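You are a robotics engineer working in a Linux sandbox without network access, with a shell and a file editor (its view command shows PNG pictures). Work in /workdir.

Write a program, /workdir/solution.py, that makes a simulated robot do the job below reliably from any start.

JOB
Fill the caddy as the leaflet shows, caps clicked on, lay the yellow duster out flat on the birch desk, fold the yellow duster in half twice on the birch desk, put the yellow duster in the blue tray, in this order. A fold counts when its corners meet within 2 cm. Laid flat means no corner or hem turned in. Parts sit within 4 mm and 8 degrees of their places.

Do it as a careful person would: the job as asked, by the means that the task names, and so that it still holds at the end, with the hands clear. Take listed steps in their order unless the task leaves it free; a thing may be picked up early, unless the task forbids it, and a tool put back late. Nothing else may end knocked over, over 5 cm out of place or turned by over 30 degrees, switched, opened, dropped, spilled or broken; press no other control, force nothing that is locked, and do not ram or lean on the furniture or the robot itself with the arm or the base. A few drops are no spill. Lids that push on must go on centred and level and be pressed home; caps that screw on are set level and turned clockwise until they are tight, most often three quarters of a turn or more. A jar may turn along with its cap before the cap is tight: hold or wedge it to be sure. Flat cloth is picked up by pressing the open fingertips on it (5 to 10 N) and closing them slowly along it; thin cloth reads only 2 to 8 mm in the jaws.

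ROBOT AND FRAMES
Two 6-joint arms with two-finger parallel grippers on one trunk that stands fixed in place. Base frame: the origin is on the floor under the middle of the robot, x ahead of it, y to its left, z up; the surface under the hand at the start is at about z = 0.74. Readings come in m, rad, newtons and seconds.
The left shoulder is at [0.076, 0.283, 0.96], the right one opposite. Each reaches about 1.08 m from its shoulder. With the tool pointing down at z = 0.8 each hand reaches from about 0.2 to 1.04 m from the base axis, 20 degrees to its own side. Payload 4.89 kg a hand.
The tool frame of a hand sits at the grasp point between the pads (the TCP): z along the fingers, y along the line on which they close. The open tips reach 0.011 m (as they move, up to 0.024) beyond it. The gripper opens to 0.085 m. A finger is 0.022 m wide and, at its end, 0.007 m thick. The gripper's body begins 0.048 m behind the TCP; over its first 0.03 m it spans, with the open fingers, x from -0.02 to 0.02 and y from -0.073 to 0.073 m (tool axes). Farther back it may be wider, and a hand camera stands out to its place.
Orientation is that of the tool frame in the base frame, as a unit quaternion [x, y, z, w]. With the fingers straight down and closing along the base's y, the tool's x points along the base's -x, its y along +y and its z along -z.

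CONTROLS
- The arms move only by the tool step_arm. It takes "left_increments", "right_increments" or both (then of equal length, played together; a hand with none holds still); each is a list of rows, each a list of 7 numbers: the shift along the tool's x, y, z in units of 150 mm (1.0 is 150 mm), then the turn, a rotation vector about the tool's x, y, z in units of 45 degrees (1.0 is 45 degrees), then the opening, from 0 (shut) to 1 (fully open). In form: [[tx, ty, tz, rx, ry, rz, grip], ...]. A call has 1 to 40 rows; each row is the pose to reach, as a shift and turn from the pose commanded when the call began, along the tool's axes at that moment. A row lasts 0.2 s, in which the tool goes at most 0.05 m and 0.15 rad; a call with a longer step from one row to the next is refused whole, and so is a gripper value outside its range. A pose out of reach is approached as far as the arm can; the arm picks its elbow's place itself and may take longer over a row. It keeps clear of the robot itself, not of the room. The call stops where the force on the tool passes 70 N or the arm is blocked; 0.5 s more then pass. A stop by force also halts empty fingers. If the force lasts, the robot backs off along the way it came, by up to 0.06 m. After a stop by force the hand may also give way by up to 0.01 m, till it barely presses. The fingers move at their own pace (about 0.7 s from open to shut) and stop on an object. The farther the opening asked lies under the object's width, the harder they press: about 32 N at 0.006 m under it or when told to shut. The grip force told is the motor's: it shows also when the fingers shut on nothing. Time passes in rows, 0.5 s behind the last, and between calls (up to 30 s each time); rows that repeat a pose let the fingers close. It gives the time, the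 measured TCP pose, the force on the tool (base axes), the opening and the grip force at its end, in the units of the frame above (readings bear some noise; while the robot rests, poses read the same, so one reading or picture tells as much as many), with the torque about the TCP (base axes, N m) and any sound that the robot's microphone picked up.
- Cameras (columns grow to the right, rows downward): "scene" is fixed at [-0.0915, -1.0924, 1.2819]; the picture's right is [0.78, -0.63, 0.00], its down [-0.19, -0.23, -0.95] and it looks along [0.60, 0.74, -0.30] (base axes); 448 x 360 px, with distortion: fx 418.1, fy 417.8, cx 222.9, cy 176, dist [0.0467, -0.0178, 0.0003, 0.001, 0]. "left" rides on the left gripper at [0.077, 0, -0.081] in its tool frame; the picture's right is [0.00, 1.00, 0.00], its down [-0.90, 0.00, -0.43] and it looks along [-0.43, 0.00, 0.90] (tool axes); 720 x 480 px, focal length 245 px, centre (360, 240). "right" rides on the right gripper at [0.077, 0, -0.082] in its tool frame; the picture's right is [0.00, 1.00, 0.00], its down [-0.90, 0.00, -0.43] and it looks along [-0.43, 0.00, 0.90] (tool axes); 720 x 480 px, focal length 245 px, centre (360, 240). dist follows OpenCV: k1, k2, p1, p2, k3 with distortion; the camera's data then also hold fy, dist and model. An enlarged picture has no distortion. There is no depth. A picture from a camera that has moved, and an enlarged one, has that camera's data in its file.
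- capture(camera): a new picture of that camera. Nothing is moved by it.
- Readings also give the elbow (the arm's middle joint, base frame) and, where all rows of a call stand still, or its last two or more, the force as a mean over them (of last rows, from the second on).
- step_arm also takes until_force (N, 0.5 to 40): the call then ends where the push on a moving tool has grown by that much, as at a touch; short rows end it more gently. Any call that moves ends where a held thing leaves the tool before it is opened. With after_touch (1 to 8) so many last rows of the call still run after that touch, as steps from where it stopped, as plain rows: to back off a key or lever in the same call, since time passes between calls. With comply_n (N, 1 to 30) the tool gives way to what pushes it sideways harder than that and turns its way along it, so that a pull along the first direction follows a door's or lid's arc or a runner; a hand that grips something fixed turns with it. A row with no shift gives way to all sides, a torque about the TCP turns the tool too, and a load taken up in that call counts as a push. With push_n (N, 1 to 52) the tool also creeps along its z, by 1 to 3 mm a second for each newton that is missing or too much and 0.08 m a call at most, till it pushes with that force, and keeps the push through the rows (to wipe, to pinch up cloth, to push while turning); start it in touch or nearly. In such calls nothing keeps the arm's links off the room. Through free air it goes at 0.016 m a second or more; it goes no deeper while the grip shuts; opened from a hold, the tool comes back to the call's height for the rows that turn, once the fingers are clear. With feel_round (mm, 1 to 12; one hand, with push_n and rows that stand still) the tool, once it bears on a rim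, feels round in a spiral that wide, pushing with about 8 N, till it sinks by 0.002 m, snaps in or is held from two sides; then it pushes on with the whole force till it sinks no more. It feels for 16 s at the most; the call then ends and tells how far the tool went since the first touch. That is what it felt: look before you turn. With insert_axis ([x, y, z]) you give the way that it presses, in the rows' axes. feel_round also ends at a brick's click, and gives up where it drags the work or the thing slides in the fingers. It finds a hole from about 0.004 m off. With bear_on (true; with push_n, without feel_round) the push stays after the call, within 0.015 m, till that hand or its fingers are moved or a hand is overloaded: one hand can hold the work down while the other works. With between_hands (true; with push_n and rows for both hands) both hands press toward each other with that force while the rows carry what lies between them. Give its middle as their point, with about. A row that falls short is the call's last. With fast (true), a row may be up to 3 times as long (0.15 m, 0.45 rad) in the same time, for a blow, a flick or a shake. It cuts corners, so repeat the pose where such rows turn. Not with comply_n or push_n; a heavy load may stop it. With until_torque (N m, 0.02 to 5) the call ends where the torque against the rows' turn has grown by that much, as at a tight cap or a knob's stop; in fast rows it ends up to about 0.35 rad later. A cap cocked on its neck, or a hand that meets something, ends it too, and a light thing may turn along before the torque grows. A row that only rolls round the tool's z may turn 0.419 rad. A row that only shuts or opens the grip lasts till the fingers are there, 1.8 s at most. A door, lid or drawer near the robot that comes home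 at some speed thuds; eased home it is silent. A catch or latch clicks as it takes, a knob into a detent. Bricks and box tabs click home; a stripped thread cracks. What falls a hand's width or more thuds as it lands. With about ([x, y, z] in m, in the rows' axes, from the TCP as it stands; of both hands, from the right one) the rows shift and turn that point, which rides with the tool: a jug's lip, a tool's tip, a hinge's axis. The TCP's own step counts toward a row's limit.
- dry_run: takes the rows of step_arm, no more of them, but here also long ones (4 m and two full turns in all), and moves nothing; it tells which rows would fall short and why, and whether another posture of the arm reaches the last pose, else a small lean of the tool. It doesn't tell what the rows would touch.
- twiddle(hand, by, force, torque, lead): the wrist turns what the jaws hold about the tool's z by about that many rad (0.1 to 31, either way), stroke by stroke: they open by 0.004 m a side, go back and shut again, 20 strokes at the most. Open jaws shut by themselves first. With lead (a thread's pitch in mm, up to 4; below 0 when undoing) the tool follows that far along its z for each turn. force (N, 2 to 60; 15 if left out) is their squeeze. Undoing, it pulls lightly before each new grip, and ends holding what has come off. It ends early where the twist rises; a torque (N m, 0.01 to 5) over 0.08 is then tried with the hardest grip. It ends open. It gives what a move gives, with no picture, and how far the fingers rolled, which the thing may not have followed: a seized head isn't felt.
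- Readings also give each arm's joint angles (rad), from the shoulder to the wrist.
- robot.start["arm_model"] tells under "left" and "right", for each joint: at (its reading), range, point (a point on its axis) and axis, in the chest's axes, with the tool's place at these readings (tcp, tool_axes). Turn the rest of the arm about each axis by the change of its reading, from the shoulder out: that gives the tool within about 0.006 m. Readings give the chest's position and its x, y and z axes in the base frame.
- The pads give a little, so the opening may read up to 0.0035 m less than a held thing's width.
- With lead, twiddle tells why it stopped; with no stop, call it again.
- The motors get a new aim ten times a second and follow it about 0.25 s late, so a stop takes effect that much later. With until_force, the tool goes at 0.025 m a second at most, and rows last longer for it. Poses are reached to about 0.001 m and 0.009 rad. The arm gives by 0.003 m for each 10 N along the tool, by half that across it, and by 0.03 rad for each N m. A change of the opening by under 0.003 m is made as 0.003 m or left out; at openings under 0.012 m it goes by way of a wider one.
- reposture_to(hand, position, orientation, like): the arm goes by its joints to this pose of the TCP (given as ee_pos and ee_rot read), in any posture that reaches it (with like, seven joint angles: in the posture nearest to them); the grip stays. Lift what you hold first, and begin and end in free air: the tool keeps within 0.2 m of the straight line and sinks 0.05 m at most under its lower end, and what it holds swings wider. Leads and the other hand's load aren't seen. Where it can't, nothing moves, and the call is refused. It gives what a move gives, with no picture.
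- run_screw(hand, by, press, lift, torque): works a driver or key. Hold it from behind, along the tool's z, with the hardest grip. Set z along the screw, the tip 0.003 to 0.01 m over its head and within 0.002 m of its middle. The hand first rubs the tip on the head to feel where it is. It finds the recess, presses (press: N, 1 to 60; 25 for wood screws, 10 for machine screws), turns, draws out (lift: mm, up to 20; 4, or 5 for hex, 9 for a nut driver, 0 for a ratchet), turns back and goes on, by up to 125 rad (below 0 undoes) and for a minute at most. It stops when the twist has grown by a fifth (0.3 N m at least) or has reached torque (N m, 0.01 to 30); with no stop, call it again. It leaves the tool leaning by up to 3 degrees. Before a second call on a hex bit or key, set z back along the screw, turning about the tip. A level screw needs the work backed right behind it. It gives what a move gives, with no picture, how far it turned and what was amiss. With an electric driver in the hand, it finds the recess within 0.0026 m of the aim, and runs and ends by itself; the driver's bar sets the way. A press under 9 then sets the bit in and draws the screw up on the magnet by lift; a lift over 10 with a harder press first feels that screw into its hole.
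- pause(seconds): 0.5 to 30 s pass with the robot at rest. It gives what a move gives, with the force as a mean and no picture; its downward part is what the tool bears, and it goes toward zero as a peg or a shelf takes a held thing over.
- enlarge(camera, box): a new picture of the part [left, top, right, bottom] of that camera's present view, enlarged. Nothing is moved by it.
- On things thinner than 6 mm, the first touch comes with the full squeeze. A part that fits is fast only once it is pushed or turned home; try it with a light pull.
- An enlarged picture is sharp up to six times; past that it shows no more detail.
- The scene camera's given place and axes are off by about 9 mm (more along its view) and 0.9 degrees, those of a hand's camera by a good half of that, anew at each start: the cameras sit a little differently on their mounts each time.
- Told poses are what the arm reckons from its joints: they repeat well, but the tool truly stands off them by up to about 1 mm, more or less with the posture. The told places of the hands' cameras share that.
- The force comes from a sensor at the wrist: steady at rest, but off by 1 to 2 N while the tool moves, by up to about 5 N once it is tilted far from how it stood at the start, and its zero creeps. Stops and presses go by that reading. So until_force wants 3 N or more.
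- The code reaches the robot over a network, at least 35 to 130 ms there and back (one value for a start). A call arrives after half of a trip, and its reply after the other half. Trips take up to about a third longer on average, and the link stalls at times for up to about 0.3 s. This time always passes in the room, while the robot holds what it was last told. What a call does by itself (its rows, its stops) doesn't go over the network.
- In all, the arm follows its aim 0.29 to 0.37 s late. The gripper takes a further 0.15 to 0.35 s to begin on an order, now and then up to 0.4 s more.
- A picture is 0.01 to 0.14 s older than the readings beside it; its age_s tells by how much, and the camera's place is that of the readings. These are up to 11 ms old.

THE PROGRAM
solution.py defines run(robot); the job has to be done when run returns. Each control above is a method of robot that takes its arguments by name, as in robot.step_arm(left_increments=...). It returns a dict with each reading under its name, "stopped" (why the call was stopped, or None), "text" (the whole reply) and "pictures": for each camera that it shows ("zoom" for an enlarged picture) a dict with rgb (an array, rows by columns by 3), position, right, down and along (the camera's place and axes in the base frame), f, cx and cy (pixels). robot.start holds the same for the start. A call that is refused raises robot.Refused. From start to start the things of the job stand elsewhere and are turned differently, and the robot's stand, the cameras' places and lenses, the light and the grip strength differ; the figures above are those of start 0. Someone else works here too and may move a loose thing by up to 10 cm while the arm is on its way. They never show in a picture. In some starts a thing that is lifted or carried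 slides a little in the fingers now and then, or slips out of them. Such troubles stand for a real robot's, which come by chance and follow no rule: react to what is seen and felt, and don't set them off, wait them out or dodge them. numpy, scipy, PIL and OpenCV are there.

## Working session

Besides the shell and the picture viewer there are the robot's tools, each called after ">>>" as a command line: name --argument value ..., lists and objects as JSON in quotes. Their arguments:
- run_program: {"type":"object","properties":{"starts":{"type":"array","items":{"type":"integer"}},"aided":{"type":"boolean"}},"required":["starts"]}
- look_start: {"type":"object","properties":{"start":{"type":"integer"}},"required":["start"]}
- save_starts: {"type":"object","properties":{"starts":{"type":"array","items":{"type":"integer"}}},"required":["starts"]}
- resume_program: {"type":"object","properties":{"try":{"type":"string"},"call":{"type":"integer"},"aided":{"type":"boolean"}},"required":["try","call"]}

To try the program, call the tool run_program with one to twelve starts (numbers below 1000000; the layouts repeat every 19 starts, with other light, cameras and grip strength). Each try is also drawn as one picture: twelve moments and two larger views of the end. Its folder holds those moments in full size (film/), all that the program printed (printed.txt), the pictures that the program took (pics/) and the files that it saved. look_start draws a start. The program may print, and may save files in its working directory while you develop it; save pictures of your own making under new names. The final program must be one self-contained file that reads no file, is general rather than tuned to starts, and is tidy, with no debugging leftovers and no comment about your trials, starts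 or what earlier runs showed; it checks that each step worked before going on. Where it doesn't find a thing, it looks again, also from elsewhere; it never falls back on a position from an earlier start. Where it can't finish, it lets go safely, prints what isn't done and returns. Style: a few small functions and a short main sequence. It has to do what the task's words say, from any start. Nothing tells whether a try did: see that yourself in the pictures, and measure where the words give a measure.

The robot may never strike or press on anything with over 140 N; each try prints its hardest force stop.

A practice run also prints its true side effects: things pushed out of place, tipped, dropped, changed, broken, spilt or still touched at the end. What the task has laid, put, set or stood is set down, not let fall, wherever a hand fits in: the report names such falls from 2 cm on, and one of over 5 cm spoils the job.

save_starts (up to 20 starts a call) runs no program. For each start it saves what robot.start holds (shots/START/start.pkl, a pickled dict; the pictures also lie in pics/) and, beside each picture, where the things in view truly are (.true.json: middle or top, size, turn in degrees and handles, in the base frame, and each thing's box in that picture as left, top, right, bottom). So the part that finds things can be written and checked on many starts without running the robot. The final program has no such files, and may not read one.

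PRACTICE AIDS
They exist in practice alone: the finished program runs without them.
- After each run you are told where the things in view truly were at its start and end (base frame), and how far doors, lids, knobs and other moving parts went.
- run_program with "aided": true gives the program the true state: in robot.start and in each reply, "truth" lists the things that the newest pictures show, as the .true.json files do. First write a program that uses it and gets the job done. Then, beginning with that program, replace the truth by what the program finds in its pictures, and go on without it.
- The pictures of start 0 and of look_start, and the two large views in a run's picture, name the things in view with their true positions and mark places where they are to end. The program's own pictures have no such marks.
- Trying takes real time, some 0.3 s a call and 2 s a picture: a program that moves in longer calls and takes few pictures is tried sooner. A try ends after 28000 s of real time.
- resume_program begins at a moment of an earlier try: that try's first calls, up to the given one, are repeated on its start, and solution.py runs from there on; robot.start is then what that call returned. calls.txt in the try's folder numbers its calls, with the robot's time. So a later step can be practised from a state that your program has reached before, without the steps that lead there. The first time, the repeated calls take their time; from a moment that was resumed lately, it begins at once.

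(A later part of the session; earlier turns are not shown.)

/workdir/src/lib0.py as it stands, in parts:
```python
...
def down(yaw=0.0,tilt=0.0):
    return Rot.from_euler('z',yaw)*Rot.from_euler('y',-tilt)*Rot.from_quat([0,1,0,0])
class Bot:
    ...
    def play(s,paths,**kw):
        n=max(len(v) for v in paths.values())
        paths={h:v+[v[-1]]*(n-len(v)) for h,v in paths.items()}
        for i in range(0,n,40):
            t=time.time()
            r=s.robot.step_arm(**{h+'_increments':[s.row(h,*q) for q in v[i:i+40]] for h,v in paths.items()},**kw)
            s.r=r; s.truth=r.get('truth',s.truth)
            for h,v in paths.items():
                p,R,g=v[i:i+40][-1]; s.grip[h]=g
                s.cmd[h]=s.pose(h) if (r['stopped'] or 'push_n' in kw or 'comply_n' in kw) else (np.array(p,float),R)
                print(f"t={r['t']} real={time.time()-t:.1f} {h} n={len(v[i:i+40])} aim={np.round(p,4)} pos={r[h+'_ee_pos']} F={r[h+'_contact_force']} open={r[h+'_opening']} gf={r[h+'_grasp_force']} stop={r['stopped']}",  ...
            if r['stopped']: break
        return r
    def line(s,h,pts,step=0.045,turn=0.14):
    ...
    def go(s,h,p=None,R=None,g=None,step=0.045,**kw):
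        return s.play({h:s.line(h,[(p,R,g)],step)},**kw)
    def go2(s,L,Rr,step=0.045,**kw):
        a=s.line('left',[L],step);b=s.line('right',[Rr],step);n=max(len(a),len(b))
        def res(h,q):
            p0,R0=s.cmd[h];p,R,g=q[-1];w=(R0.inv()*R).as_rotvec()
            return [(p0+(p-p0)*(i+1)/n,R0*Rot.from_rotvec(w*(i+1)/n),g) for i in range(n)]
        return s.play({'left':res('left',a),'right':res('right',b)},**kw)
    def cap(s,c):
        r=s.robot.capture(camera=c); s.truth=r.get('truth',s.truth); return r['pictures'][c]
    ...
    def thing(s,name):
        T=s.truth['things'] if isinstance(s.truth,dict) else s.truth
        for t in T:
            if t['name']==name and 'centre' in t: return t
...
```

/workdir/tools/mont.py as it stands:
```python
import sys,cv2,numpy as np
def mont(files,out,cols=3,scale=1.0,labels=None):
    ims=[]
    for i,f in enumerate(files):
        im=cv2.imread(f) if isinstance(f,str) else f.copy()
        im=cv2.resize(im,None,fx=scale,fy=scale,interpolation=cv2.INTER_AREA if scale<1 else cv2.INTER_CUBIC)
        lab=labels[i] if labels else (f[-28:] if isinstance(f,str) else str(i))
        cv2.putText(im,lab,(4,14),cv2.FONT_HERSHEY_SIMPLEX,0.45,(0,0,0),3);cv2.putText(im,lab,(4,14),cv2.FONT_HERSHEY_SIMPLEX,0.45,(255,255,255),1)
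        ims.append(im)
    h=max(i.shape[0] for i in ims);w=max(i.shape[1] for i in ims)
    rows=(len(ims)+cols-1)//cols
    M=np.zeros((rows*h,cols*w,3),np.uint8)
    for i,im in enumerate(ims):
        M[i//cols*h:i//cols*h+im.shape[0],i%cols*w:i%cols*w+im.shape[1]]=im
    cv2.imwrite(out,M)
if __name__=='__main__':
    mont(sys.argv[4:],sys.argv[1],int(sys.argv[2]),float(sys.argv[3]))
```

```bash
cd /workdir; d=$(ls -d runs/* | tail -1); ls $d/pics/*.png; cut -c1-420 $d/printed.txt
```

```text
runs/003_start2/pics/000_left.png
runs/003_start2/pics/000_right.png
runs/003_start2/pics/000_scene.png
runs/003_start2/pics/002_right.png
runs/003_start2/pics/003_zoom.png
runs/003_start2/pics/010_right.png
runs/003_start2/pics/012_right.png
runs/003_start2/pics/016_scene.png
runs/003_start2/pics/017_left.png
runs/003_start2/pics/024_right.png
[{'name': 'cleaning caddy', 'centre': [0.714, 0.375, 0.757], 'size': [0.196, 0.06, 0.034], 'yaw': -91.0, 'tilt': 0, 'foot_top_z': [0.74, 0.774]}, {'name': 'mister bottle', 'centre': [0.553, 0.541, 0.759], 'size': [0.037, 0.037, 0.106], 'yaw': 3.0, 'tilt': 90, 'foot_top_z': [0.735, 0.783]}, {'name': 'swab tube', 'centre': [0.559, 0.375, 0.786], 'size': [0.027, 0.027, 0.081], 'yaw': -78.0, 'tilt': 0, 'foot_top_z': [0.7
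t=1.7 real=3.0 left n=5 aim=[0.55 0.42 1.05] pos=[0.5498, 0.4204, 1.0497] F=[0.1, -0.1, 0.4] open=0.0853 gf=0.0 stop=None []
t=1.7 real=3.0 right n=5 aim=[0.615 0.056 0.98 ] pos=[0.6148, 0.057, 0.9802] F=[0.1, -0.3, 0.2] open=0.0853 gf=0.1 stop=None []
[[ 0.603 -0.001  0.741]
 [ 0.56   0.108  0.757]
 [ 0.754  0.064  0.741]
 [ 0.728 -0.02   0.741]]
t=3.8 real=3.3 right n=6 aim=[ 0.7132 -0.0065  0.83  ] pos=[0.7132, -0.0067, 0.8299] F=[0.3, -0.2, -0.3] open=0.0396 gf=0.1 stop=None []
t=4.9 real=4.0 right n=2 aim=[ 0.7132 -0.0065  0.775 ] pos=[0.7135, -0.0059, 0.7753] F=[0.1, -0.7, -0.1] open=0.0396 gf=0.0 stop=None []
t=6.3 real=6.0 right n=7 aim=[ 0.7132 -0.0065  0.745 ] pos=[0.7138, -0.0061, 0.7669] F=[-0.5, -0.7, 2.1] open=0.0396 gf=0.0 stop=stopped in row 4 (right hand): the force on the tool changed by as much as was asked; the commanded pose now lies on the row's line, as far along as the tool got ["stopped in row 4 (right hand): the force on the tool changed by as much as was asked; the commanded pose now lies on the row's 
t=13.4 real=45.0 right n=13 aim=[ 0.7138 -0.0061  0.7669] pos=[0.7139, -0.0053, 0.7683] F=[0.5, 0.5, 6.2] open=0.0024 gf=32.6 stop=None []
t=14.5 real=8.0 right n=2 aim=[ 0.7132 -0.0065  0.85  ] pos=[0.7124, -0.0076, 0.8462] F=[-0.1, 0.2, -1.0] open=0.0024 gf=33.3 stop=None []
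{'name': 'yellow duster', 'centre': [0.649, 0.046, 0.765], 'corners': [[0.551, -0.012, 0.752], [0.699, -0.041, 0.775], [0.787, 0.064, 0.742], [0.656, 0.142, 0.746]], 'top_z': 0.839, 'own_corners': [[0.603, -0.001, 0.741], [0.561, 0.108, 0.758], [0.787, 0.064, 0.742], [0.663, -0.042, 0.751]], 'lies_open': 0.23}
t=17.3 real=20.3 right n=10 aim=[ 0.65 -0.    1.25] pos=[0.6507, -0.0003, 1.2476] F=[-0.3, 0.2, -0.9] open=0.0024 gf=32.4 stop=None []
{'name': 'yellow duster', 'centre': [0.623, 0.006, 1.058], 'corners': [[0.534, -0.041, 0.938], [0.704, -0.03, 1.025], [0.721, 0.02, 1.007], [0.578, 0.052, 0.873]], 'top_z': 1.24, 'own_corners': [[0.639, -0.026, 0.909], [0.601, 0.051, 0.859], [0.626, 0.002, 1.015], [0.659, -0.042, 1.131]], 'lies_open': 0.13}
{'name': 'yellow duster', 'centre': [0.628, 0.002, 1.057], 'corners': [[0.585, 0.044, 0.87], [0.548, -0.055, 0.936], [0.715, -0.023, 1.023], [0.711, 0.035, 0.99]], 'top_z': 1.239, 'own_corners': [[0.654, -0.028, 0.91], [0.608, 0.046, 0.857], [0.629, 0.004, 1.013], [0.66, -0.044, 1.132]], 'lies_open': 0.12}
t=20.8 real=5.2 right n=3 aim=[0.65 0.   1.15] pos=[0.6509, -0.0009, 1.1466] F=[0.1, -1.1, -0.1] open=0.0024 gf=32.2 stop=None []
t=23.0 real=9.5 right n=8 aim=[0.5 0.  1. ] pos=[0.5002, -0.0004, 0.9972] F=[0.2, -0.1, -0.1] open=0.0024 gf=32.7 stop=None []
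t=25.3 real=11.8 right n=8 aim=[0.42 0.   0.78] pos=[0.4199, -0.001, 0.7778] F=[-0.1, -0.1, 2.1] open=0.0024 gf=32.7 stop=None []
t=26.8 real=8.8 right n=1 aim=[0.42 0.   0.78] pos=[0.4195, -0.0013, 0.7771] F=[0.1, -0.5, 0.5] open=0.0508 gf=0.0 stop=None []
t=29.3 real=6.6 right n=9 aim=[0.6 0.  1.1] pos=[0.6008, -0.0005, 1.0967] F=[-0.1, 0.1, -0.2] open=0.0848 gf=0.1 stop=None []
{'name': 'yellow duster', 'centre': [0.461, 0.016, 0.754], 'corners': [[0.365, 0.009, 0.738], [0.435, -0.099, 0.754], [0.599, 0.057, 0.747], [0.562, 0.118, 0.747]], 'top_z': 0.796, 'own_corners': [[0.572, 0.0, 0.741], [0.599, 0.057, 0.747], [0.485, 0.017, 0.745], [0.435, -0.099, 0.754]], 'lies_open': 0.23}
```

```bash
cd /workdir; python3 tools/mont.py view/a.png 3 0.85 runs/003_start2/pics/{003_zoom,010_right,012_right,016_scene,017_left,024_right}.png
```

```text
(no output)
```

View /workdir/view/a.png

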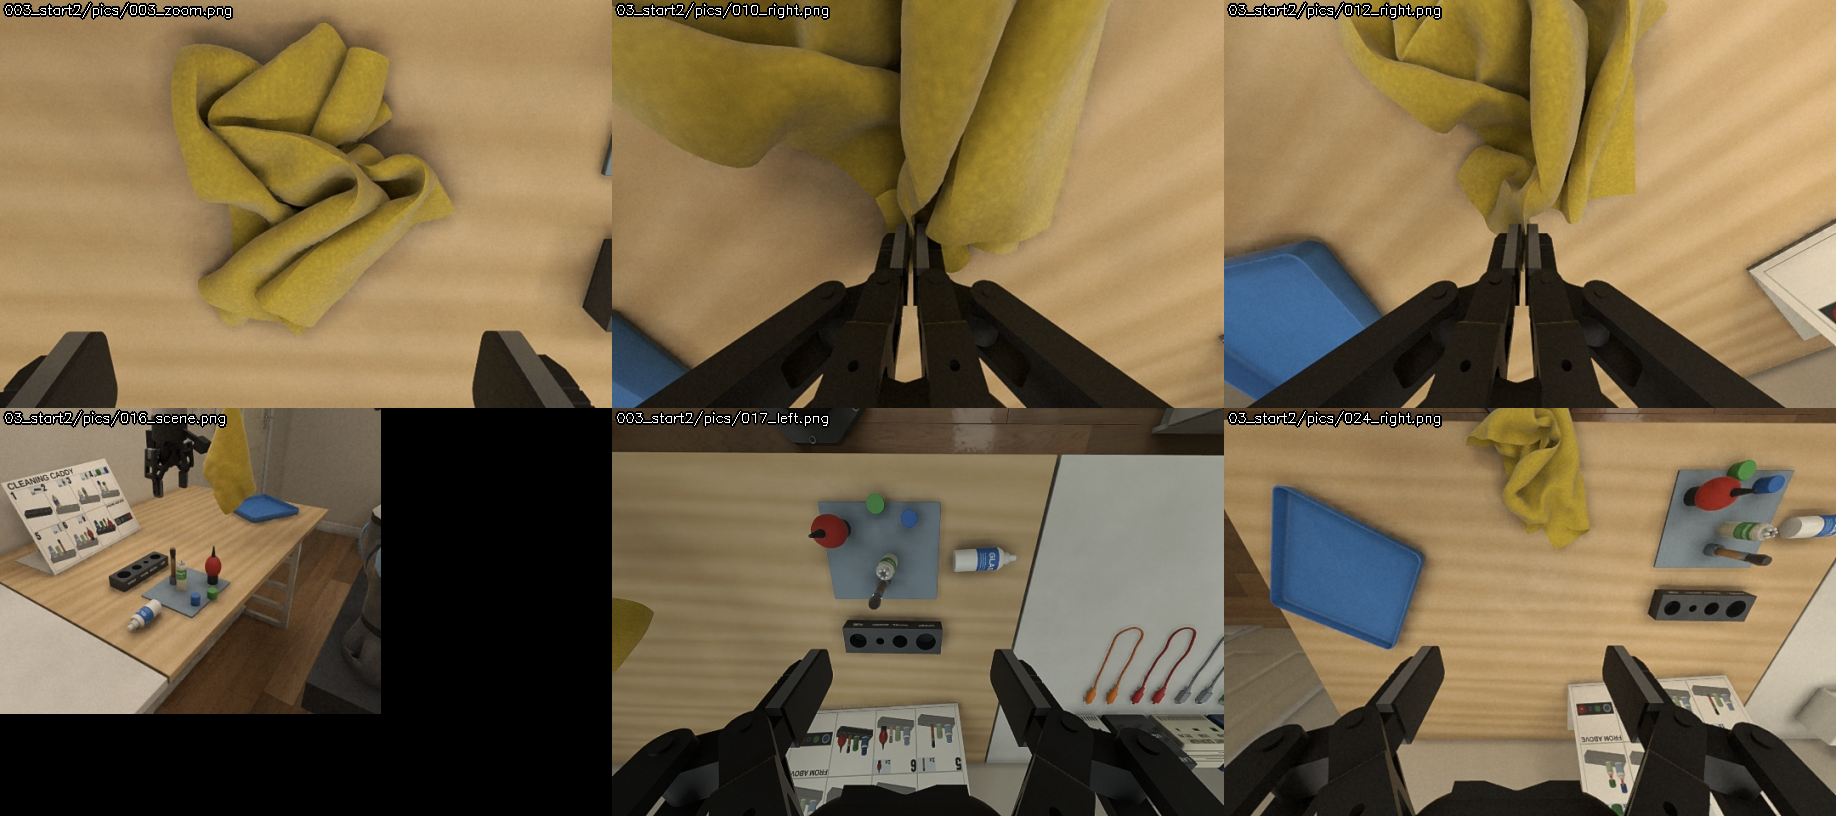

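```bash
cd /workdir; python3 - <<'E'
s=open('src/lib0.py').read()
s=s.replace("""stop={r['stopped']}", [l for l in r['text'].split('\\n') if not l.startswith(('t:','left_','right_','chest','left joints','right joints'))])""","""", [l[:110] for l in r['text'].split('\\n') if not l.startswith(('t:','left_','right_','chest','left joints','right joints'))] or '')""")
open('src/lib0.py','w').write(s)
E
cat > src/e2.py <<'E'
def wrap(a,c=0): return (a-c+np.pi/2)%np.pi-np.pi/2+c
def pinch(b,h,p,yaw,op=0.04,z=0.7635,hover=0.83):
    R=down(yaw); g=op/0.085
    b.play({h:b.line(h,[([p[0],p[1],hover],R,g),([p[0],p[1],0.772],R,g)])})
    b.go(h,[p[0],p[1],0.755],step=0.004,until_force=5)
    p0,R=b.cmd[h]
    b.play({h:[(p0,R,g)]+[(p0,R,g*(1-(i+1)/5)) for i in range(5)]+[(p0,R,0)]*2})
def own(b): return np.array(b.thing('yellow duster')['own_corners'])
def show(b,tag):
    d=b.thing('yellow duster'); print(tag,d['own_corners'],d['lies_open'],d['top_z'])
def run(robot):
    b=Bot(robot); t0=time.time(); print('wall',t0%10000)
    d=b.thing('yellow duster'); c=np.array(d['centre'])
    yc=(b.thing('blue tray')['centre'][1]+b.thing('bottle board')['centre'][1])/2+0.02
    park=([0.55,0.45,1.05],down(),1)
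    b.go2(park,([c[0],c[1],0.9],down(),0.6))
    pinch(b,'right',c,0,0.05)
    b.play({'right':b.line('right',[([0.6,yc,1.1],None,0),([0.36,yc-0.03,1.22],None,0),([0.86,yc-0.08,0.79],None,0)])})
    b.go('left',[0.52,yc+0.05,1.0],down(),1)
    b.cap('left'); C=own(b); show(b,'laid1')
    P=b.cmd['right'][0]
    k=np.argmax(np.linalg.norm(C-P,axis=1)); H=np.linalg.norm(C[k]-P)
    v=(P-C[k])[:2]; v/=np.linalg.norm(v)
    pinch(b,'left',C[k][:2]+v*0.02,wrap(np.arctan2(v[1],v[0])+np.pi/2,-0.8),0.035,hover=0.80)
    b.cap('left')
    w=(H-0.04)/2; print('H',H,k)
    b.go2(([0.5,yc+w*0.7,1.0],down(),0),([0.7,yc-w*0.7,1.0],down(),0))
    b.go2(([0.4,yc+w,1.1],down(),0),([0.4,yc-w,1.1],down(),0))
    b.cap('scene'); show(b,'hang2')
    b.go2(([0.8,yc+w,0.78],down(),0),([0.8,yc-w,0.78],down(),0))
    b.play({'right':b.line('right',[(None,None,0.5),(None,None,0.5),([0.8,yc-w,0.9],None,0.5),([0.58,yc-0.03,1.02],None,1)])})
    b.cap('right'); C=own(b); show(b,'laid2')
    cand=[(k+1)%4,(k+3)%4]; j=min(cand,key=lambda i:C[i][0]); print('j',j)
    m=np.array(b.thing('yellow duster')['centre']); v=(m-C[j])[:2]; v/=np.linalg.norm(v)
    pinch(b,'right',C[j][:2]+v*0.02,wrap(np.arctan2(v[1],v[0])+np.pi/2,0.8),0.035,hover=0.80)
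    b.cap('right')
    w=0.135
    b.go2(([0.7,yc+0.1,1.0],down(),0),([0.55,yc-0.1,1.0],down(),0))
    b.go2(([0.4,yc+w,1.13],down(),0),([0.4,yc-w,1.13],down(),0))
    b.cap('scene'); show(b,'hang3')
    b.go2(([0.82,yc+w,0.775],down(),0),([0.82,yc-w,0.775],down(),0))
    b.play({'right':b.line('right',[(None,None,0.5),(None,None,0.5),([0.82,yc-w,0.9],None,0.5),([0.6,yc-0.03,1.05],None,1)]),
            'left':b.line('left',[(None,None,0.5),(None,None,0.5),([0.82,yc+w,0.9],None,0.5),park])})
    b.cap('right'); show(b,'laid3'); print('wall',time.time()%10000,time.time()-t0)
E
cat src/lib0.py src/e2.py > solution.py
```

```text
(no output)
```

>>> run_program --starts '[1,2,3,4]' --aided true

```text
start 1: the program ran to its end; ended at 63 s after 27 calls; force stops 0; side effects: none; picture: runs/004_start1/film.png
truly, at the start (base frame, m): cleaning caddy middle [0.796, 0.475, 0.757], turned -72.0 degrees; mister bottle middle [0.634, 0.56, 0.799], turned 68.0 degrees; swab tube middle [0.689, 0.523, 0.786], turned -56.0 degrees; dusting brush middle [0.657, 0.469, 0.802], turned -92.0 degrees; air blower middle [0.537, 0.572, 0.805], turned -168.0 degrees; mister cap middle [0.675, 0.427, 0.76], turned -66.0 degrees; tube cap middle [0.573, 0.367, 0.756], turned -76.0 degrees; yellow duster middle [0.79, 0.14, 0.76], its own corners [[0.753, 0.118, 0.741], [0.69, 0.188, 0.755], [0.887, 0.141, 0.741], [0.888, 0.072, 0.741]], 24% lying open; blue tray top [0.68, -0.245, 0.744], turned -88.0 degrees; blue tray middle [0.68, -0.245, 0.754], turned -88.0 degrees; bottle board middle [0.609, 0.471, 0.754], turned -92.0 degrees
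truly, at the end (base frame, m): cleaning caddy middle [0.796, 0.475, 0.757], turned -72.0 degrees; mister bottle middle [0.634, 0.56, 0.799], turned 68.0 degrees; swab tube middle [0.689, 0.523, 0.786], turned -56.0 degrees; dusting brush middle [0.657, 0.469, 0.802], turned -92.0 degrees; air blower middle [0.537, 0.572, 0.805], turned -168.0 degrees; mister cap middle [0.675, 0.427, 0.76], turned -66.0 degrees; tube cap middle [0.573, 0.367, 0.756], turned -76.0 degrees; yellow duster middle [0.621, 0.277, 0.752], its own corners [[0.504, 0.217, 0.741], [0.814, 0.262, 0.771], [0.547, 0.304, 0.759], [0.573, 0.352, 0.741]], 32% lying open; birch desk top [0.849, 0.137, 0.74], turned 90.0 degrees; blue tray top [0.68, -0.245, 0.744], turned -88.0 degrees; bottle board middle [0.609, 0.471, 0.754], turned -92.0 degrees
1   ] pos=[0.3992, 0.2468, 1.0995] F=[-0.6, -2.0, -1.4] open=0.002 gf=34.7  
t=35.1 real=11.1 right n=8 aim=[0.4    0.0194 1.1   ] pos=[0.3977, 0.0171, 1.0989] F=[1.2, 2.3, -0.8] open=0.0036 gf=35.2  
hang2 [[0.356, 0.049, 0.972], [0.387, 0.247, 1.087], [0.384, 0.139, 0.808], [0.432, -0.006, 0.929]] 0.16 1.091
t=38.4 real=19.2 left n=12 aim=[0.8    0.2466 0.78  ] pos=[0.7987, 0.2464, 0.779] F=[-0.8, -2.0, -0.8] open=0.002 gf=34.3  
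t=38.4 real=19.2 right n=12 aim=[0.8    0.0194 0.78  ] pos=[0.7973, 0.0185, 0.7798] F=[0.2, 2.4, 0.1] open=0.0036 gf=34.4  
t=42.0 real=14.3 right n=11 aim=[0.58  0.103 1.02 ] pos=[0.5775, 0.1008, 1.0195] F=[0.7, -0.5, -0.5] open=0.0848 gf=0.0  
laid2 [[0.685, 0.057, 0.745], [0.787, 0.247, 0.767], [0.534, 0.14, 0.741], [0.701, -0.008, 0.741]] 0.42 0.784
j 3
t=44.4 real=8.6 right n=8 aim=[0.7074 0.0109 0.772 ] pos=[0.7057, 0.0094, 0.7711] F=[0.5, -0.4, -0.1] open=0.0356 gf=0.1  
t=45.9 real=5.9 right n=5 aim=[0.7074 0.0109 0.755 ] pos=[0.7057, 0.01, 0.7658] F=[-0.1, -1.1, 2.6] open=0.0356 gf=0.0  ['stopped in row 4 (right hand): the force on the tool changed by as much as was asked; the commanded pose now l']
t=50.0 real=14.7 right n=8 aim=[0.7057 0.01   0.7658] pos=[0.7053, 0.0103, 0.766] F=[0.8, 0.1, 1.7] open=0.0 gf=28.3  
t=52.2 real=10.4 left n=7 aim=[0.7   0.233 1.   ] pos=[0.6998, 0.2329, 0.9987] F=[0.5, -0.8, -1.9] open=0.002 gf=34.5  
t=52.2 real=10.4 right n=7 aim=[0.55  0.033 1.   ] pos=[0.5503, 0.0327, 0.9999] F=[1.0, -0.4, -0.3] open=0.0 gf=27.8  
t=54.6 real=10.9 left n=8 aim=[0.4   0.268 1.13 ] pos=[0.3996, 0.2678, 1.1285] F=[-0.8, -0.6, -1.4] open=0.002 gf=35.0  
t=54.6 real=10.9 right n=8 aim=[ 0.4   -0.002  1.13 ] pos=[0.4008, -0.0028, 1.1305] F=[1.0, -0.4, -0.1] open=0.0 gf=28.0  
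hang3 [[0.268, 0.234, 0.804], [0.388, 0.267, 1.117], [0.349, 0.258, 0.811], [0.481, 0.354, 0.741]] 0.16 1.119
t=58.1 real=16.3 left n=13 aim=[0.82  0.268 0.775] pos=[0.8194, 0.2683, 0.7735] F=[-0.7, 0.4, -1.0] open=0.002 gf=34.7  
t=58.1 real=16.3 right n=13 aim=[ 0.82  -0.002  0.775] pos=[0.8191, -0.0025, 0.774] F=[0.6, -0.6, 0.3] open=0.0 gf=28.8  
t=62.4 real=11.7 right n=13 aim=[0.6   0.103 1.05 ] pos=[0.6009, 0.1028, 1.0502] F=[0.8, -0.5, -0.3] open=0.0851 gf=0.0  
t=62.4 real=11.7 left n=13 aim=[0.55 0.45 1.05] pos=[0.5491, 0.4497, 1.0492] F=[0.1, 0.4, -0.9] open=0.0851 gf=0.0  
laid3 [[0.504, 0.217, 0.741], [0.814, 0.262, 0.771], [0.547, 0.304, 0.759], [0.573, 0.352, 0.741]] 0.32 0.772
wall 7293.7755262851715 291.5937373638153

start 2: the program ran to its end; ended at 65 s after 27 calls; force stops 0; side effects: none; picture: runs/004_start2/film.png
truly, at the start (base frame, m): cleaning caddy middle [0.714, 0.375, 0.757], turned -91.0 degrees; mister bottle middle [0.553, 0.541, 0.759], turned 3.0 degrees; swab tube middle [0.559, 0.375, 0.786], turned -78.0 degrees; dusting brush middle [0.597, 0.362, 0.802], turned -90.0 degrees; air blower middle [0.505, 0.296, 0.805], turned -90.0 degrees; mister cap middle [0.488, 0.411, 0.76], turned -157.0 degrees; tube cap middle [0.468, 0.359, 0.757], turned -62.0 degrees; yellow duster middle [0.645, 0.056, 0.758], its own corners [[0.603, -0.001, 0.741], [0.56, 0.108, 0.757], [0.754, 0.064, 0.741], [0.728, -0.02, 0.741]], 21% lying open; birch desk top [0.799, 0.037, 0.74], turned 90.0 degrees; blue tray top [0.658, -0.371, 0.744], turned -119.0 degrees; bottle board middle [0.549, 0.362, 0.754], turned -90.0 degrees; blue tray middle [0.658, -0.371, 0.754], turned -119.0 degrees
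truly, at the end (base frame, m): cleaning caddy middle [0.714, 0.375, 0.757], turned -91.0 degrees; mister bottle middle [0.553, 0.541, 0.759], turned 3.0 degrees; swab tube middle [0.559, 0.375, 0.786], turned -78.0 degrees; dusting brush middle [0.597, 0.362, 0.802], turned -90.0 degrees; air blower middle [0.505, 0.296, 0.805], turned -90.0 degrees; mister cap middle [0.488, 0.411, 0.76], turned -157.0 degrees; tube cap middle [0.468, 0.359, 0.757], turned -62.0 degrees; yellow duster middle [0.656, -0.112, 0.753], its own corners [[0.6, -0.075, 0.744], [0.861, -0.149, 0.742], [0.597, -0.145, 0.741], [0.478, -0.097, 0.741]], 33% lying open; birch desk top [0.799, 0.037, 0.74], turned 90.0 degrees; blue tray top [0.658, -0.371, 0.744], turned -119.0 degrees
0.0 gf=23.6  
t=37.4 real=11.3 right n=8 aim=[ 0.4    -0.0527  1.1   ] pos=[0.3986, -0.052, 1.0993] F=[0.1, -0.2, -0.6] open=0.0052 gf=6.2  
hang2 [[0.395, -0.137, 0.937], [0.339, -0.037, 0.957], [0.433, -0.015, 0.897], [0.426, -0.082, 0.95]] 0.13 1.105
t=40.5 real=18.1 left n=12 aim=[0.8    0.0837 0.78  ] pos=[0.6137, 0.184, 0.8932] F=[0.0, 0.0, 0.4] open=0.0 gf=23.8  
t=40.5 real=18.1 right n=12 aim=[ 0.8    -0.0527  0.78  ] pos=[0.7985, -0.0532, 0.7804] F=[-1.1, -0.5, 1.9] open=0.0052 gf=6.0  
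t=44.0 real=10.3 right n=11 aim=[ 0.58   -0.0145  1.02  ] pos=[0.5785, -0.0144, 1.0198] F=[0.0, -0.3, -0.4] open=0.0853 gf=0.1  
laid2 [[0.689, -0.187, 0.741], [0.655, -0.071, 0.76], [0.675, -0.014, 0.742], [0.722, -0.091, 0.741]] 0.24 0.796
j 1
t=47.4 real=7.0 right n=13 aim=[ 0.6749 -0.0692  0.772 ] pos=[0.6741, -0.0697, 0.7718] F=[0.4, -0.3, 0.4] open=0.0352 gf=0.1  
t=48.8 real=5.5 right n=5 aim=[ 0.6749 -0.0692  0.755 ] pos=[0.6746, -0.0696, 0.7666] F=[-0.1, -0.7, 2.7] open=0.0348 gf=0.2  ['stopped in row 5 (right hand): the force on the tool changed by as much as was asked; the commanded pose now l']
t=52.1 real=12.6 right n=8 aim=[ 0.6746 -0.0696  0.7666] pos=[0.675, -0.0697, 0.7677] F=[-0.3, -0.9, 5.0] open=0.0027 gf=28.5  
t=55.3 real=17.2 left n=12 aim=[0.7    0.1155 1.    ] pos=[0.5097, 0.18, 1.1129] F=[0.8, 0.4, -0.8] open=0.0 gf=23.1  
t=55.3 real=17.2 right n=12 aim=[ 0.55   -0.0845  1.    ] pos=[0.5491, -0.0839, 0.9992] F=[0.4, -0.2, -1.0] open=0.0024 gf=28.2  
t=57.6 real=12.0 left n=8 aim=[0.4    0.1505 1.13  ] pos=[0.2159, 0.1106, 1.2437] F=[0.2, 0.5, -0.6] open=0.0 gf=24.3  
t=57.6 real=12.0 right n=8 aim=[ 0.4    -0.1195  1.13  ] pos=[0.3988, -0.1186, 1.1285] F=[0.2, 0.0, -0.4] open=0.0024 gf=28.2  
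hang3 [[0.366, -0.133, 0.869], [0.403, -0.118, 1.135], [0.483, -0.144, 0.797], [0.443, -0.109, 0.741]] 0.12 1.135
t=60.9 real=17.8 left n=13 aim=[0.82   0.1505 0.775 ] pos=[0.6099, 0.2541, 0.887] F=[0.4, 0.8, 0.0] open=0.0 gf=23.4  
t=60.9 real=17.8 right n=13 aim=[ 0.82   -0.1195  0.775 ] pos=[0.8192, -0.12, 0.7748] F=[0.1, -0.7, -0.2] open=0.0024 gf=28.1  
t=65.2 real=9.9 right n=15 aim=[ 0.6    -0.0145  1.05  ] pos=[0.5991, -0.0141, 1.0489] F=[0.2, -0.4, -0.4] open=0.0848 gf=0.0  
t=65.2 real=9.9 left n=15 aim=[0.55 0.45 1.05] pos=[0.2541, 0.4426, 1.1626] F=[-0.1, 0.4, 0.0] open=0.0853 gf=0.2  
laid3 [[0.6, -0.075, 0.744], [0.861, -0.149, 0.742], [0.597, -0.145, 0.741], [0.478, -0.097, 0.741]] 0.33 0.787
wall 7299.423087596893 296.29600977897644

start 3: the program ran to its end; ended at 73 s after 27 calls; force stops 2, the hardest at 75 N; side effects: none; picture: runs/004_start3/film.png
truly, at the start (base frame, m): cleaning caddy middle [0.741, 0.479, 0.757], turned -107.0 degrees; mister bottle middle [0.449, 0.586, 0.759], turned 180.0 degrees; swab tube middle [0.597, 0.491, 0.786], turned 134.0 degrees; dusting brush middle [0.592, 0.41, 0.802], turned -91.0 degrees; air blower middle [0.462, 0.315, 0.805], turned 16.0 degrees; mister cap middle [0.52, 0.437, 0.76], turned 81.0 degrees; tube cap middle [0.467, 0.408, 0.757], turned -17.0 degrees; yellow duster middle [0.657, 0.102, 0.759], its own corners [[0.612, 0.067, 0.741], [0.572, 0.148, 0.774], [0.739, 0.082, 0.741], [0.706, 0.006, 0.747]], 22% lying open; birch desk top [0.799, 0.087, 0.74], turned 90.0 degrees; blue tray top [0.652, -0.296, 0.744], turned -69.0 degrees; blue tray middle [0.652, -0.296, 0.754], turned -69.0 degrees; bottle board middle [0.544, 0.411, 0.754], turned -91.0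 degrees
truly, at the end (base frame, m): cleaning caddy middle [0.741, 0.479, 0.757], turned -107.0 degrees; mister bottle middle [0.449, 0.586, 0.759], turned 180.0 degrees; swab tube middle [0.597, 0.491, 0.786], turned 134.0 degrees; dusting brush middle [0.592, 0.41, 0.802], turned -91.0 degrees; air blower middle [0.462, 0.315, 0.805], turned 16.0 degrees; mister cap middle [0.52, 0.437, 0.76], turned 81.0 degrees; tube cap middle [0.467, 0.408, 0.757], turned -17.0 degrees; yellow duster middle [0.753, -0.045, 0.755], its own corners [[0.696, -0.139, 0.741], [0.697, -0.05, 0.786], [0.605, -0.011, 0.741], [0.691, -0.06, 0.749]], 20% lying open; birch desk top [0.799, 0.087, 0.74], turned 90.0 degrees; blue tray top [0.652, -0.296, 0.744], turned -69.0 degrees; bottle board middle [0.544, 0.411, 0.754], turned -91.0 degrees
d in row 5 (right hand): the force on the tool passed its limit at 70 N (the readings are from after the']
laid2 [[0.675, -0.075, 0.741], [0.718, 0.07, 0.769], [0.673, 0.091, 0.741], [0.723, 0.005, 0.741]] 0.21 0.796
j 1
t=40.1 real=7.8 right n=8 aim=[0.733  0.0568 0.772 ] pos=[0.7914, 0.0189, 0.7921] F=[-0.5, -0.1, -0.9] open=0.0348 gf=0.0  ['stops so far: 2, the hardest at 75 N', 'stopped in row 5 (left hand): the force on the tool passed its limit at 75 N (the readings are from after the ']
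t=41.2 real=4.5 right n=20 aim=[0.733  0.0568 0.755 ] pos=[0.7915, 0.0205, 0.7915] F=[0.3, 0.1, 0.1] open=0.0348 gf=0.0  ['stops so far: 2, the hardest at 75 N', 'stopped in row 3 (right hand): the force on the tool changed by as much as was asked (hand on the other arm); ']
t=58.3 real=71.7 right n=8 aim=[0.7915 0.0205 0.7915] pos=[0.7918, 0.0203, 0.7917] F=[0.7, 0.4, 0.5] open=0.0067 gf=4.8  ['stops so far: 2, the hardest at 75 N']
t=61.5 real=18.4 left n=8 aim=[0.7    0.1775 1.    ] pos=[0.6581, 0.1962, 0.9943] F=[0.7, 0.4, 0.0] open=0.0 gf=13.8  ['stops so far: 2, the hardest at 75 N']
t=61.5 real=18.4 right n=8 aim=[ 0.55   -0.0225  1.    ] pos=[0.5504, -0.0213, 0.9997] F=[0.7, 1.6, -0.5] open=0.006 gf=2.4  ['stops so far: 2, the hardest at 75 N']
t=64.7 real=16.9 left n=8 aim=[0.4    0.2125 1.13  ] pos=[0.3534, 0.2806, 1.0862] F=[1.3, 0.2, 0.3] open=0.0 gf=13.2  ['stops so far: 2, the hardest at 75 N']
t=64.7 real=16.9 right n=8 aim=[ 0.4    -0.0575  1.13  ] pos=[0.3994, -0.0561, 1.1304] F=[-0.4, 1.0, 0.6] open=0.006 gf=2.5  ['stops so far: 2, the hardest at 75 N']
hang3 [[0.364, -0.141, 0.992], [0.33, -0.017, 1.034], [0.387, -0.02, 0.887], [0.42, -0.065, 0.953]] 0.11 1.123
t=68.6 real=26.9 left n=13 aim=[0.82   0.2125 0.775 ] pos=[0.8063, 0.2036, 0.7844] F=[1.0, -0.1, 0.5] open=0.0 gf=13.6  ['stops so far: 2, the hardest at 75 N']
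t=68.6 real=26.9 right n=13 aim=[ 0.82   -0.0575  0.775 ] pos=[0.8195, -0.0576, 0.7764] F=[-0.2, 0.2, 1.2] open=0.0031 gf=23.4  ['stops so far: 2, the hardest at 75 N']
t=72.8 real=13.9 right n=14 aim=[0.6    0.0475 1.05  ] pos=[0.5996, 0.0489, 1.0503] F=[-0.4, 1.0, -0.6] open=0.0852 gf=0.0  ['stops so far: 2, the hardest at 75 N']
t=72.8 real=13.9 left n=14 aim=[0.55 0.45 1.05] pos=[0.545, 0.4896, 1.018] F=[0.8, 0.0, 0.5] open=0.0852 gf=0.0  ['stops so far: 2, the hardest at 75 N']
laid3 [[0.696, -0.139, 0.741], [0.697, -0.05, 0.786], [0.605, -0.011, 0.741], [0.691, -0.06, 0.749]] 0.2 0.796
wall 7378.575500249863 376.39326667785645

start 4: the program ran to its end; ended at 74 s after 27 calls; force stops 0; side effects: none; picture: runs/004_start4/film.png
truly, at the start (base frame, m): cleaning caddy middle [0.754, 0.46, 0.757], turned -87.0 degrees; mister bottle middle [0.583, 0.513, 0.799], turned -31.0 degrees; swab tube middle [0.525, 0.44, 0.786], turned 86.0 degrees; dusting brush middle [0.596, 0.413, 0.802], turned -93.0 degrees; air blower middle [0.502, 0.327, 0.805], turned 85.0 degrees; mister cap middle [0.451, 0.425, 0.757], turned 98.0 degrees; tube cap middle [0.511, 0.524, 0.755], turned 24.0 degrees; yellow duster middle [0.727, 0.098, 0.76], its own corners [[0.671, 0.087, 0.741], [0.625, 0.163, 0.754], [0.813, 0.073, 0.742], [0.78, 0.009, 0.744]], 23% lying open; blue tray top [0.598, -0.281, 0.744], turned -97.0 degrees; bottle board middle [0.548, 0.416, 0.754], turned -93.0 degrees; blue tray middle [0.598, -0.281, 0.754], turned -97.0 degrees
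truly, at the end (base frame, m): cleaning caddy middle [0.754, 0.46, 0.757], turned -87.0 degrees; mister bottle middle [0.583, 0.513, 0.799], turned -31.0 degrees; swab tube middle [0.525, 0.44, 0.786], turned 86.0 degrees; dusting brush middle [0.596, 0.413, 0.802], turned -93.0 degrees; air blower middle [0.502, 0.327, 0.805], turned 85.0 degrees; mister cap middle [0.451, 0.425, 0.757], turned 98.0 degrees; tube cap middle [0.511, 0.524, 0.755], turned 24.0 degrees; yellow duster middle [0.621, 0.218, 0.749], its own corners [[0.585, 0.229, 0.741], [0.817, 0.226, 0.743], [0.529, 0.129, 0.747], [0.567, 0.253, 0.741]], 37% lying open; birch desk top [0.799, 0.087, 0.74], turned 90.0 degrees; blue tray top [0.598, -0.281, 0.744], turned -97.0 degrees; bottle board middle [0.548, 0.416, 0.754], turned -93.0 degrees
 [0.465, -0.008, 0.887], [0.454, -0.052, 0.964]] 0.17 1.097
t=43.1 real=17.6 left n=12 aim=[0.8    0.1949 0.78  ] pos=[0.7989, 0.1951, 0.781] F=[-0.1, -0.2, 0.5] open=0.0024 gf=35.1  
t=43.1 real=17.6 right n=12 aim=[ 0.8    -0.0199  0.78  ] pos=[0.7993, -0.0208, 0.78] F=[-1.3, 0.3, 3.1] open=0.004 gf=35.0  
t=46.6 real=13.4 right n=11 aim=[0.58   0.0575 1.02  ] pos=[0.5787, 0.0569, 1.0188] F=[-0.5, 0.3, 0.6] open=0.0852 gf=0.0  
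laid2 [[0.627, -0.023, 0.741], [0.801, 0.194, 0.755], [0.673, 0.01, 0.741], [0.732, -0.048, 0.742]] 0.3 0.803
j 0
t=50.4 real=14.0 right n=15 aim=[ 0.6456 -0.0156  0.772 ] pos=[0.6447, -0.0161, 0.7717] F=[0.4, -0.5, 0.5] open=0.0352 gf=0.1  
t=51.9 real=5.0 right n=5 aim=[ 0.6456 -0.0156  0.755 ] pos=[0.6451, -0.0163, 0.7647] F=[-0.5, 0.4, 2.4] open=0.0352 gf=0.2  ['stopped in row 4 (right hand): the force on the tool changed by as much as was asked; the commanded pose now l']
t=60.2 real=36.3 right n=8 aim=[ 0.6451 -0.0163  0.7647] pos=[0.6454, -0.0161, 0.7659] F=[0.2, -0.2, 2.9] open=0.0016 gf=34.6  
t=63.6 real=20.7 left n=14 aim=[0.7    0.1875 1.    ] pos=[0.701, 0.1867, 0.9928] F=[0.4, -0.3, -0.4] open=0.0024 gf=34.8  ['stopped in row 14 (right hand): the held thing left the tool; the commanded pose is now the measured one']
t=63.6 real=20.7 right n=14 aim=[ 0.55   -0.0125  1.    ] pos=[0.5529, -0.0136, 0.993] F=[-0.3, 0.4, 0.4] open=0.0 gf=25.4  ['stopped in row 14 (right hand): the held thing left the tool; the commanded pose is now the measured one']
t=66.0 real=9.9 left n=8 aim=[0.4    0.2225 1.13  ] pos=[0.3999, 0.2226, 1.1298] F=[0.1, 0.3, 0.1] open=0.0024 gf=34.9  
t=66.0 real=9.9 right n=8 aim=[ 0.4    -0.0475  1.13  ] pos=[0.4, -0.0476, 1.1296] F=[0.1, 0.5, 1.0] open=0.0 gf=24.5  
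hang3 [[0.407, 0.236, 0.802], [0.401, 0.222, 1.105], [0.376, 0.148, 0.806], [0.513, 0.241, 0.742]] 0.17 1.117
t=69.5 real=19.4 left n=13 aim=[0.82   0.2225 0.775 ] pos=[0.8194, 0.2224, 0.7741] F=[-0.6, -0.1, -0.3] open=0.0024 gf=34.6  
t=69.5 real=19.4 right n=13 aim=[ 0.82   -0.0475  0.775 ] pos=[0.8202, -0.048, 0.7745] F=[0.1, 0.6, -0.4] open=0.0 gf=24.9  
t=74.0 real=12.4 right n=14 aim=[0.6    0.0575 1.05  ] pos=[0.5996, 0.0577, 1.0502] F=[-0.2, 0.3, 0.8] open=0.0852 gf=0.0  
t=74.0 real=12.4 left n=14 aim=[0.55 0.45 1.05] pos=[0.55, 0.45, 1.0497] F=[-0.2, -0.4, 0.5] open=0.0848 gf=0.2  
laid3 [[0.585, 0.229, 0.741], [0.817, 0.226, 0.743], [0.529, 0.129, 0.747], [0.567, 0.253, 0.741]] 0.37 0.787
wall 7360.372587919235 357.2102732658386
```

```bash
cd /workdir; for d in $(ls -d runs/* | tail -4); do echo $d; grep -v '^t=' $d/printed.txt | cut -c1-220; done; grep '^t=' $d/printed.txt | cut -c1-200
```

```text
runs/004_start1
wall 7002.181792259216
laid1 [[0.726, 0.029, 0.756], [0.602, 0.087, 0.748], [0.598, 0.083, 0.747], [0.772, 0.03, 0.741]] 0.22 0.79
H 0.26719468557589243 2
hang2 [[0.356, 0.049, 0.972], [0.387, 0.247, 1.087], [0.384, 0.139, 0.808], [0.432, -0.006, 0.929]] 0.16 1.091
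laid2 [[0.685, 0.057, 0.745], [0.787, 0.247, 0.767], [0.534, 0.14, 0.741], [0.701, -0.008, 0.741]] 0.42 0.784
j 3
hang3 [[0.268, 0.234, 0.804], [0.388, 0.267, 1.117], [0.349, 0.258, 0.811], [0.481, 0.354, 0.741]] 0.16 1.119
laid3 [[0.504, 0.217, 0.741], [0.814, 0.262, 0.771], [0.547, 0.304, 0.759], [0.573, 0.352, 0.741]] 0.32 0.772
wall 7293.7755262851715 291.5937373638153
runs/004_start2
wall 7003.127081155777
laid1 [[0.735, -0.179, 0.741], [0.741, -0.025, 0.747], [0.75, -0.023, 0.741], [0.794, -0.101, 0.741]] 0.23 0.798
H 0.17645466839956375 0
hang2 [[0.395, -0.137, 0.937], [0.339, -0.037, 0.957], [0.433, -0.015, 0.897], [0.426, -0.082, 0.95]] 0.13 1.105
laid2 [[0.689, -0.187, 0.741], [0.655, -0.071, 0.76], [0.675, -0.014, 0.742], [0.722, -0.091, 0.741]] 0.24 0.796
j 1
hang3 [[0.366, -0.133, 0.869], [0.403, -0.118, 1.135], [0.483, -0.144, 0.797], [0.443, -0.109, 0.741]] 0.12 1.135
laid3 [[0.6, -0.075, 0.744], [0.861, -0.149, 0.742], [0.597, -0.145, 0.741], [0.478, -0.097, 0.741]] 0.33 0.787
wall 7299.423087596893 296.29600977897644
runs/004_start3
wall 7002.182235956192
laid1 [[0.752, -0.083, 0.741], [0.787, 0.053, 0.773], [0.746, 0.074, 0.741], [0.797, -0.031, 0.741]] 0.21 0.796
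H 0.14577122486965663 2
hang2 [[0.366, -0.032, 0.961], [0.353, 0.078, 1.035], [0.442, 0.057, 0.882], [0.441, -0.007, 0.95]] 0.14 1.105
laid2 [[0.675, -0.075, 0.741], [0.718, 0.07, 0.769], [0.673, 0.091, 0.741], [0.723, 0.005, 0.741]] 0.21 0.796
j 1
hang3 [[0.364, -0.141, 0.992], [0.33, -0.017, 1.034], [0.387, -0.02, 0.887], [0.42, -0.065, 0.953]] 0.11 1.123
laid3 [[0.696, -0.139, 0.741], [0.697, -0.05, 0.786], [0.605, -0.011, 0.741], [0.691, -0.06, 0.749]] 0.2 0.796
wall 7378.575500249863 376.39326667785645
runs/004_start4
wall 7003.162316560745
laid1 [[0.708, -0.062, 0.741], [0.628, 0.101, 0.741], [0.735, 0.022, 0.741], [0.801, -0.021, 0.741]] 0.26 0.79
H 0.2548867395530807 1
hang2 [[0.34, -0.026, 0.936], [0.4, 0.193, 1.074], [0.465, -0.008, 0.887], [0.454, -0.052, 0.964]] 0.17 1.097
laid2 [[0.627, -0.023, 0.741], [0.801, 0.194, 0.755], [0.673, 0.01, 0.741], [0.732, -0.048, 0.742]] 0.3 0.803
j 0
hang3 [[0.407, 0.236, 0.802], [0.401, 0.222, 1.105], [0.376, 0.148, 0.806], [0.513, 0.241, 0.742]] 0.17 1.117
laid3 [[0.585, 0.229, 0.741], [0.817, 0.226, 0.743], [0.529, 0.129, 0.747], [0.567, 0.253, 0.741]] 0.37 0.787
wall 7360.372587919235 357.2102732658386
t=2.3 real=3.2 left n=8 aim=[0.55 0.45 1.05] pos=[0.5498, 0.4498, 1.0504] F=[-0.3, -0.1, -0.5] open=0.0852 gf=0.0  
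t=2.3 real=3.2 right n=8 aim=[0.727 0.098 0.9  ] pos=[0.7261, 0.0988, 0.9005] F=[-0.5, 0.2, 0.8] open=0.0512 gf=0.0  
t=4.5 real=6.3 right n=4 aim=[0.727 0.098 0.772] pos=[0.727, 0.0981, 0.7722] F=[-0.2, 0.3, 1.2] open=0.0492 gf=0.6  
t=6.0 real=5.4 right n=5 aim=[0.727 0.098 0.755] pos=[0.727, 0.0987, 0.766] F=[-0.4, 0.6, 2.9] open=0.0496 gf=0.3  ['stopped in row 5 (right hand): the force on the tool changed by as much as was aske
t=10.4 real=23.4 right n=8 aim=[0.727  0.0987 0.766 ] pos=[0.7271, 0.0981, 0.7688] F=[0.8, -1.1, 6.3] open=0.004 gf=35.5  
t=17.1 real=50.6 right n=29 aim=[0.86   0.0075 0.79  ] pos=[0.8595, 0.0071, 0.7896] F=[0.4, 0.3, 0.9] open=0.004 gf=34.8  
t=19.6 real=12.3 left n=8 aim=[0.52   0.1375 1.    ] pos=[0.5198, 0.1369, 0.9999] F=[-0.1, 0.0, -0.5] open=0.0852 gf=0.0  
t=23.4 real=18.8 left n=15 aim=[0.6466 0.0935 0.772 ] pos=[0.6461, 0.0937, 0.7716] F=[0.4, -0.1, 0.6] open=0.0356 gf=0.0  
t=25.0 real=8.3 left n=5 aim=[0.6466 0.0935 0.755 ] pos=[0.647, 0.0935, 0.7641] F=[-0.4, 0.0, 1.1] open=0.0356 gf=0.1  ['stopped in row 5 (left hand): the force on the tool changed by as much as was a
t=34.0 real=36.1 left n=8 aim=[0.647  0.0935 0.7641] pos=[0.6463, 0.093, 0.7652] F=[-0.2, -0.4, 3.0] open=0.0024 gf=34.7  
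t=37.6 real=19.6 left n=14 aim=[0.5    0.1627 1.    ] pos=[0.4987, 0.1622, 0.9997] F=[0.5, -0.2, -0.4] open=0.0024 gf=35.3  
t=37.6 real=19.6 right n=14 aim=[0.7    0.0123 1.    ] pos=[0.6986, 0.0114, 0.9988] F=[-0.7, 1.3, -0.3] open=0.004 gf=35.1  
t=39.9 real=12.7 left n=8 aim=[0.4    0.1949 1.1   ] pos=[0.3984, 0.1939, 1.0992] F=[0.6, -0.2, -0.5] open=0.0024 gf=34.6  
t=39.9 real=12.7 right n=8 aim=[ 0.4    -0.0199  1.1   ] pos=[0.3988, -0.0199, 1.0979] F=[0.3, 0.5, 0.7] open=0.004 gf=34.9  
t=43.1 real=17.6 left n=12 aim=[0.8    0.1949 0.78  ] pos=[0.7989, 0.1951, 0.781] F=[-0.1, -0.2, 0.5] open=0.0024 gf=35.1  
t=43.1 real=17.6 right n=12 aim=[ 0.8    -0.0199  0.78  ] pos=[0.7993, -0.0208, 0.78] F=[-1.3, 0.3, 3.1] open=0.004 gf=35.0  
t=46.6 real=13.4 right n=11 aim=[0.58   0.0575 1.02  ] pos=[0.5787, 0.0569, 1.0188] F=[-0.5, 0.3, 0.6] open=0.0852 gf=0.0  
t=50.4 real=14.0 right n=15 aim=[ 0.6456 -0.0156  0.772 ] pos=[0.6447, -0.0161, 0.7717] F=[0.4, -0.5, 0.5] open=0.0352 gf=0.1  
t=51.9 real=5.0 right n=5 aim=[ 0.6456 -0.0156  0.755 ] pos=[0.6451, -0.0163, 0.7647] F=[-0.5, 0.4, 2.4] open=0.0352 gf=0.2  ['stopped in row 4 (right hand): the force on the tool changed by as much a
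t=60.2 real=36.3 right n=8 aim=[ 0.6451 -0.0163  0.7647] pos=[0.6454, -0.0161, 0.7659] F=[0.2, -0.2, 2.9] open=0.0016 gf=34.6  
t=63.6 real=20.7 left n=14 aim=[0.7    0.1875 1.    ] pos=[0.701, 0.1867, 0.9928] F=[0.4, -0.3, -0.4] open=0.0024 gf=34.8  ['stopped in row 14 (right hand): the held thing left the tool; the commanded
t=63.6 real=20.7 right n=14 aim=[ 0.55   -0.0125  1.    ] pos=[0.5529, -0.0136, 0.993] F=[-0.3, 0.4, 0.4] open=0.0 gf=25.4  ['stopped in row 14 (right hand): the held thing left the tool; the commande
t=66.0 real=9.9 left n=8 aim=[0.4    0.2225 1.13  ] pos=[0.3999, 0.2226, 1.1298] F=[0.1, 0.3, 0.1] open=0.0024 gf=34.9  
t=66.0 real=9.9 right n=8 aim=[ 0.4    -0.0475  1.13  ] pos=[0.4, -0.0476, 1.1296] F=[0.1, 0.5, 1.0] open=0.0 gf=24.5  
t=69.5 real=19.4 left n=13 aim=[0.82   0.2225 0.775 ] pos=[0.8194, 0.2224, 0.7741] F=[-0.6, -0.1, -0.3] open=0.0024 gf=34.6  
t=69.5 real=19.4 right n=13 aim=[ 0.82   -0.0475  0.775 ] pos=[0.8202, -0.048, 0.7745] F=[0.1, 0.6, -0.4] open=0.0 gf=24.9  
t=74.0 real=12.4 right n=14 aim=[0.6    0.0575 1.05  ] pos=[0.5996, 0.0577, 1.0502] F=[-0.2, 0.3, 0.8] open=0.0852 gf=0.0  
t=74.0 real=12.4 left n=14 aim=[0.55 0.45 1.05] pos=[0.55, 0.45, 1.0497] F=[-0.2, -0.4, 0.5] open=0.0848 gf=0.2  
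```

```bash
cd /workdir; for s in 1 4; do ls runs/004_start$s/pics/*.png | tail -7; done > /tmp/f; python3 tools/mont.py view/a.png 4 0.66 $(cat /tmp/f)
```

```text
(no output)
```

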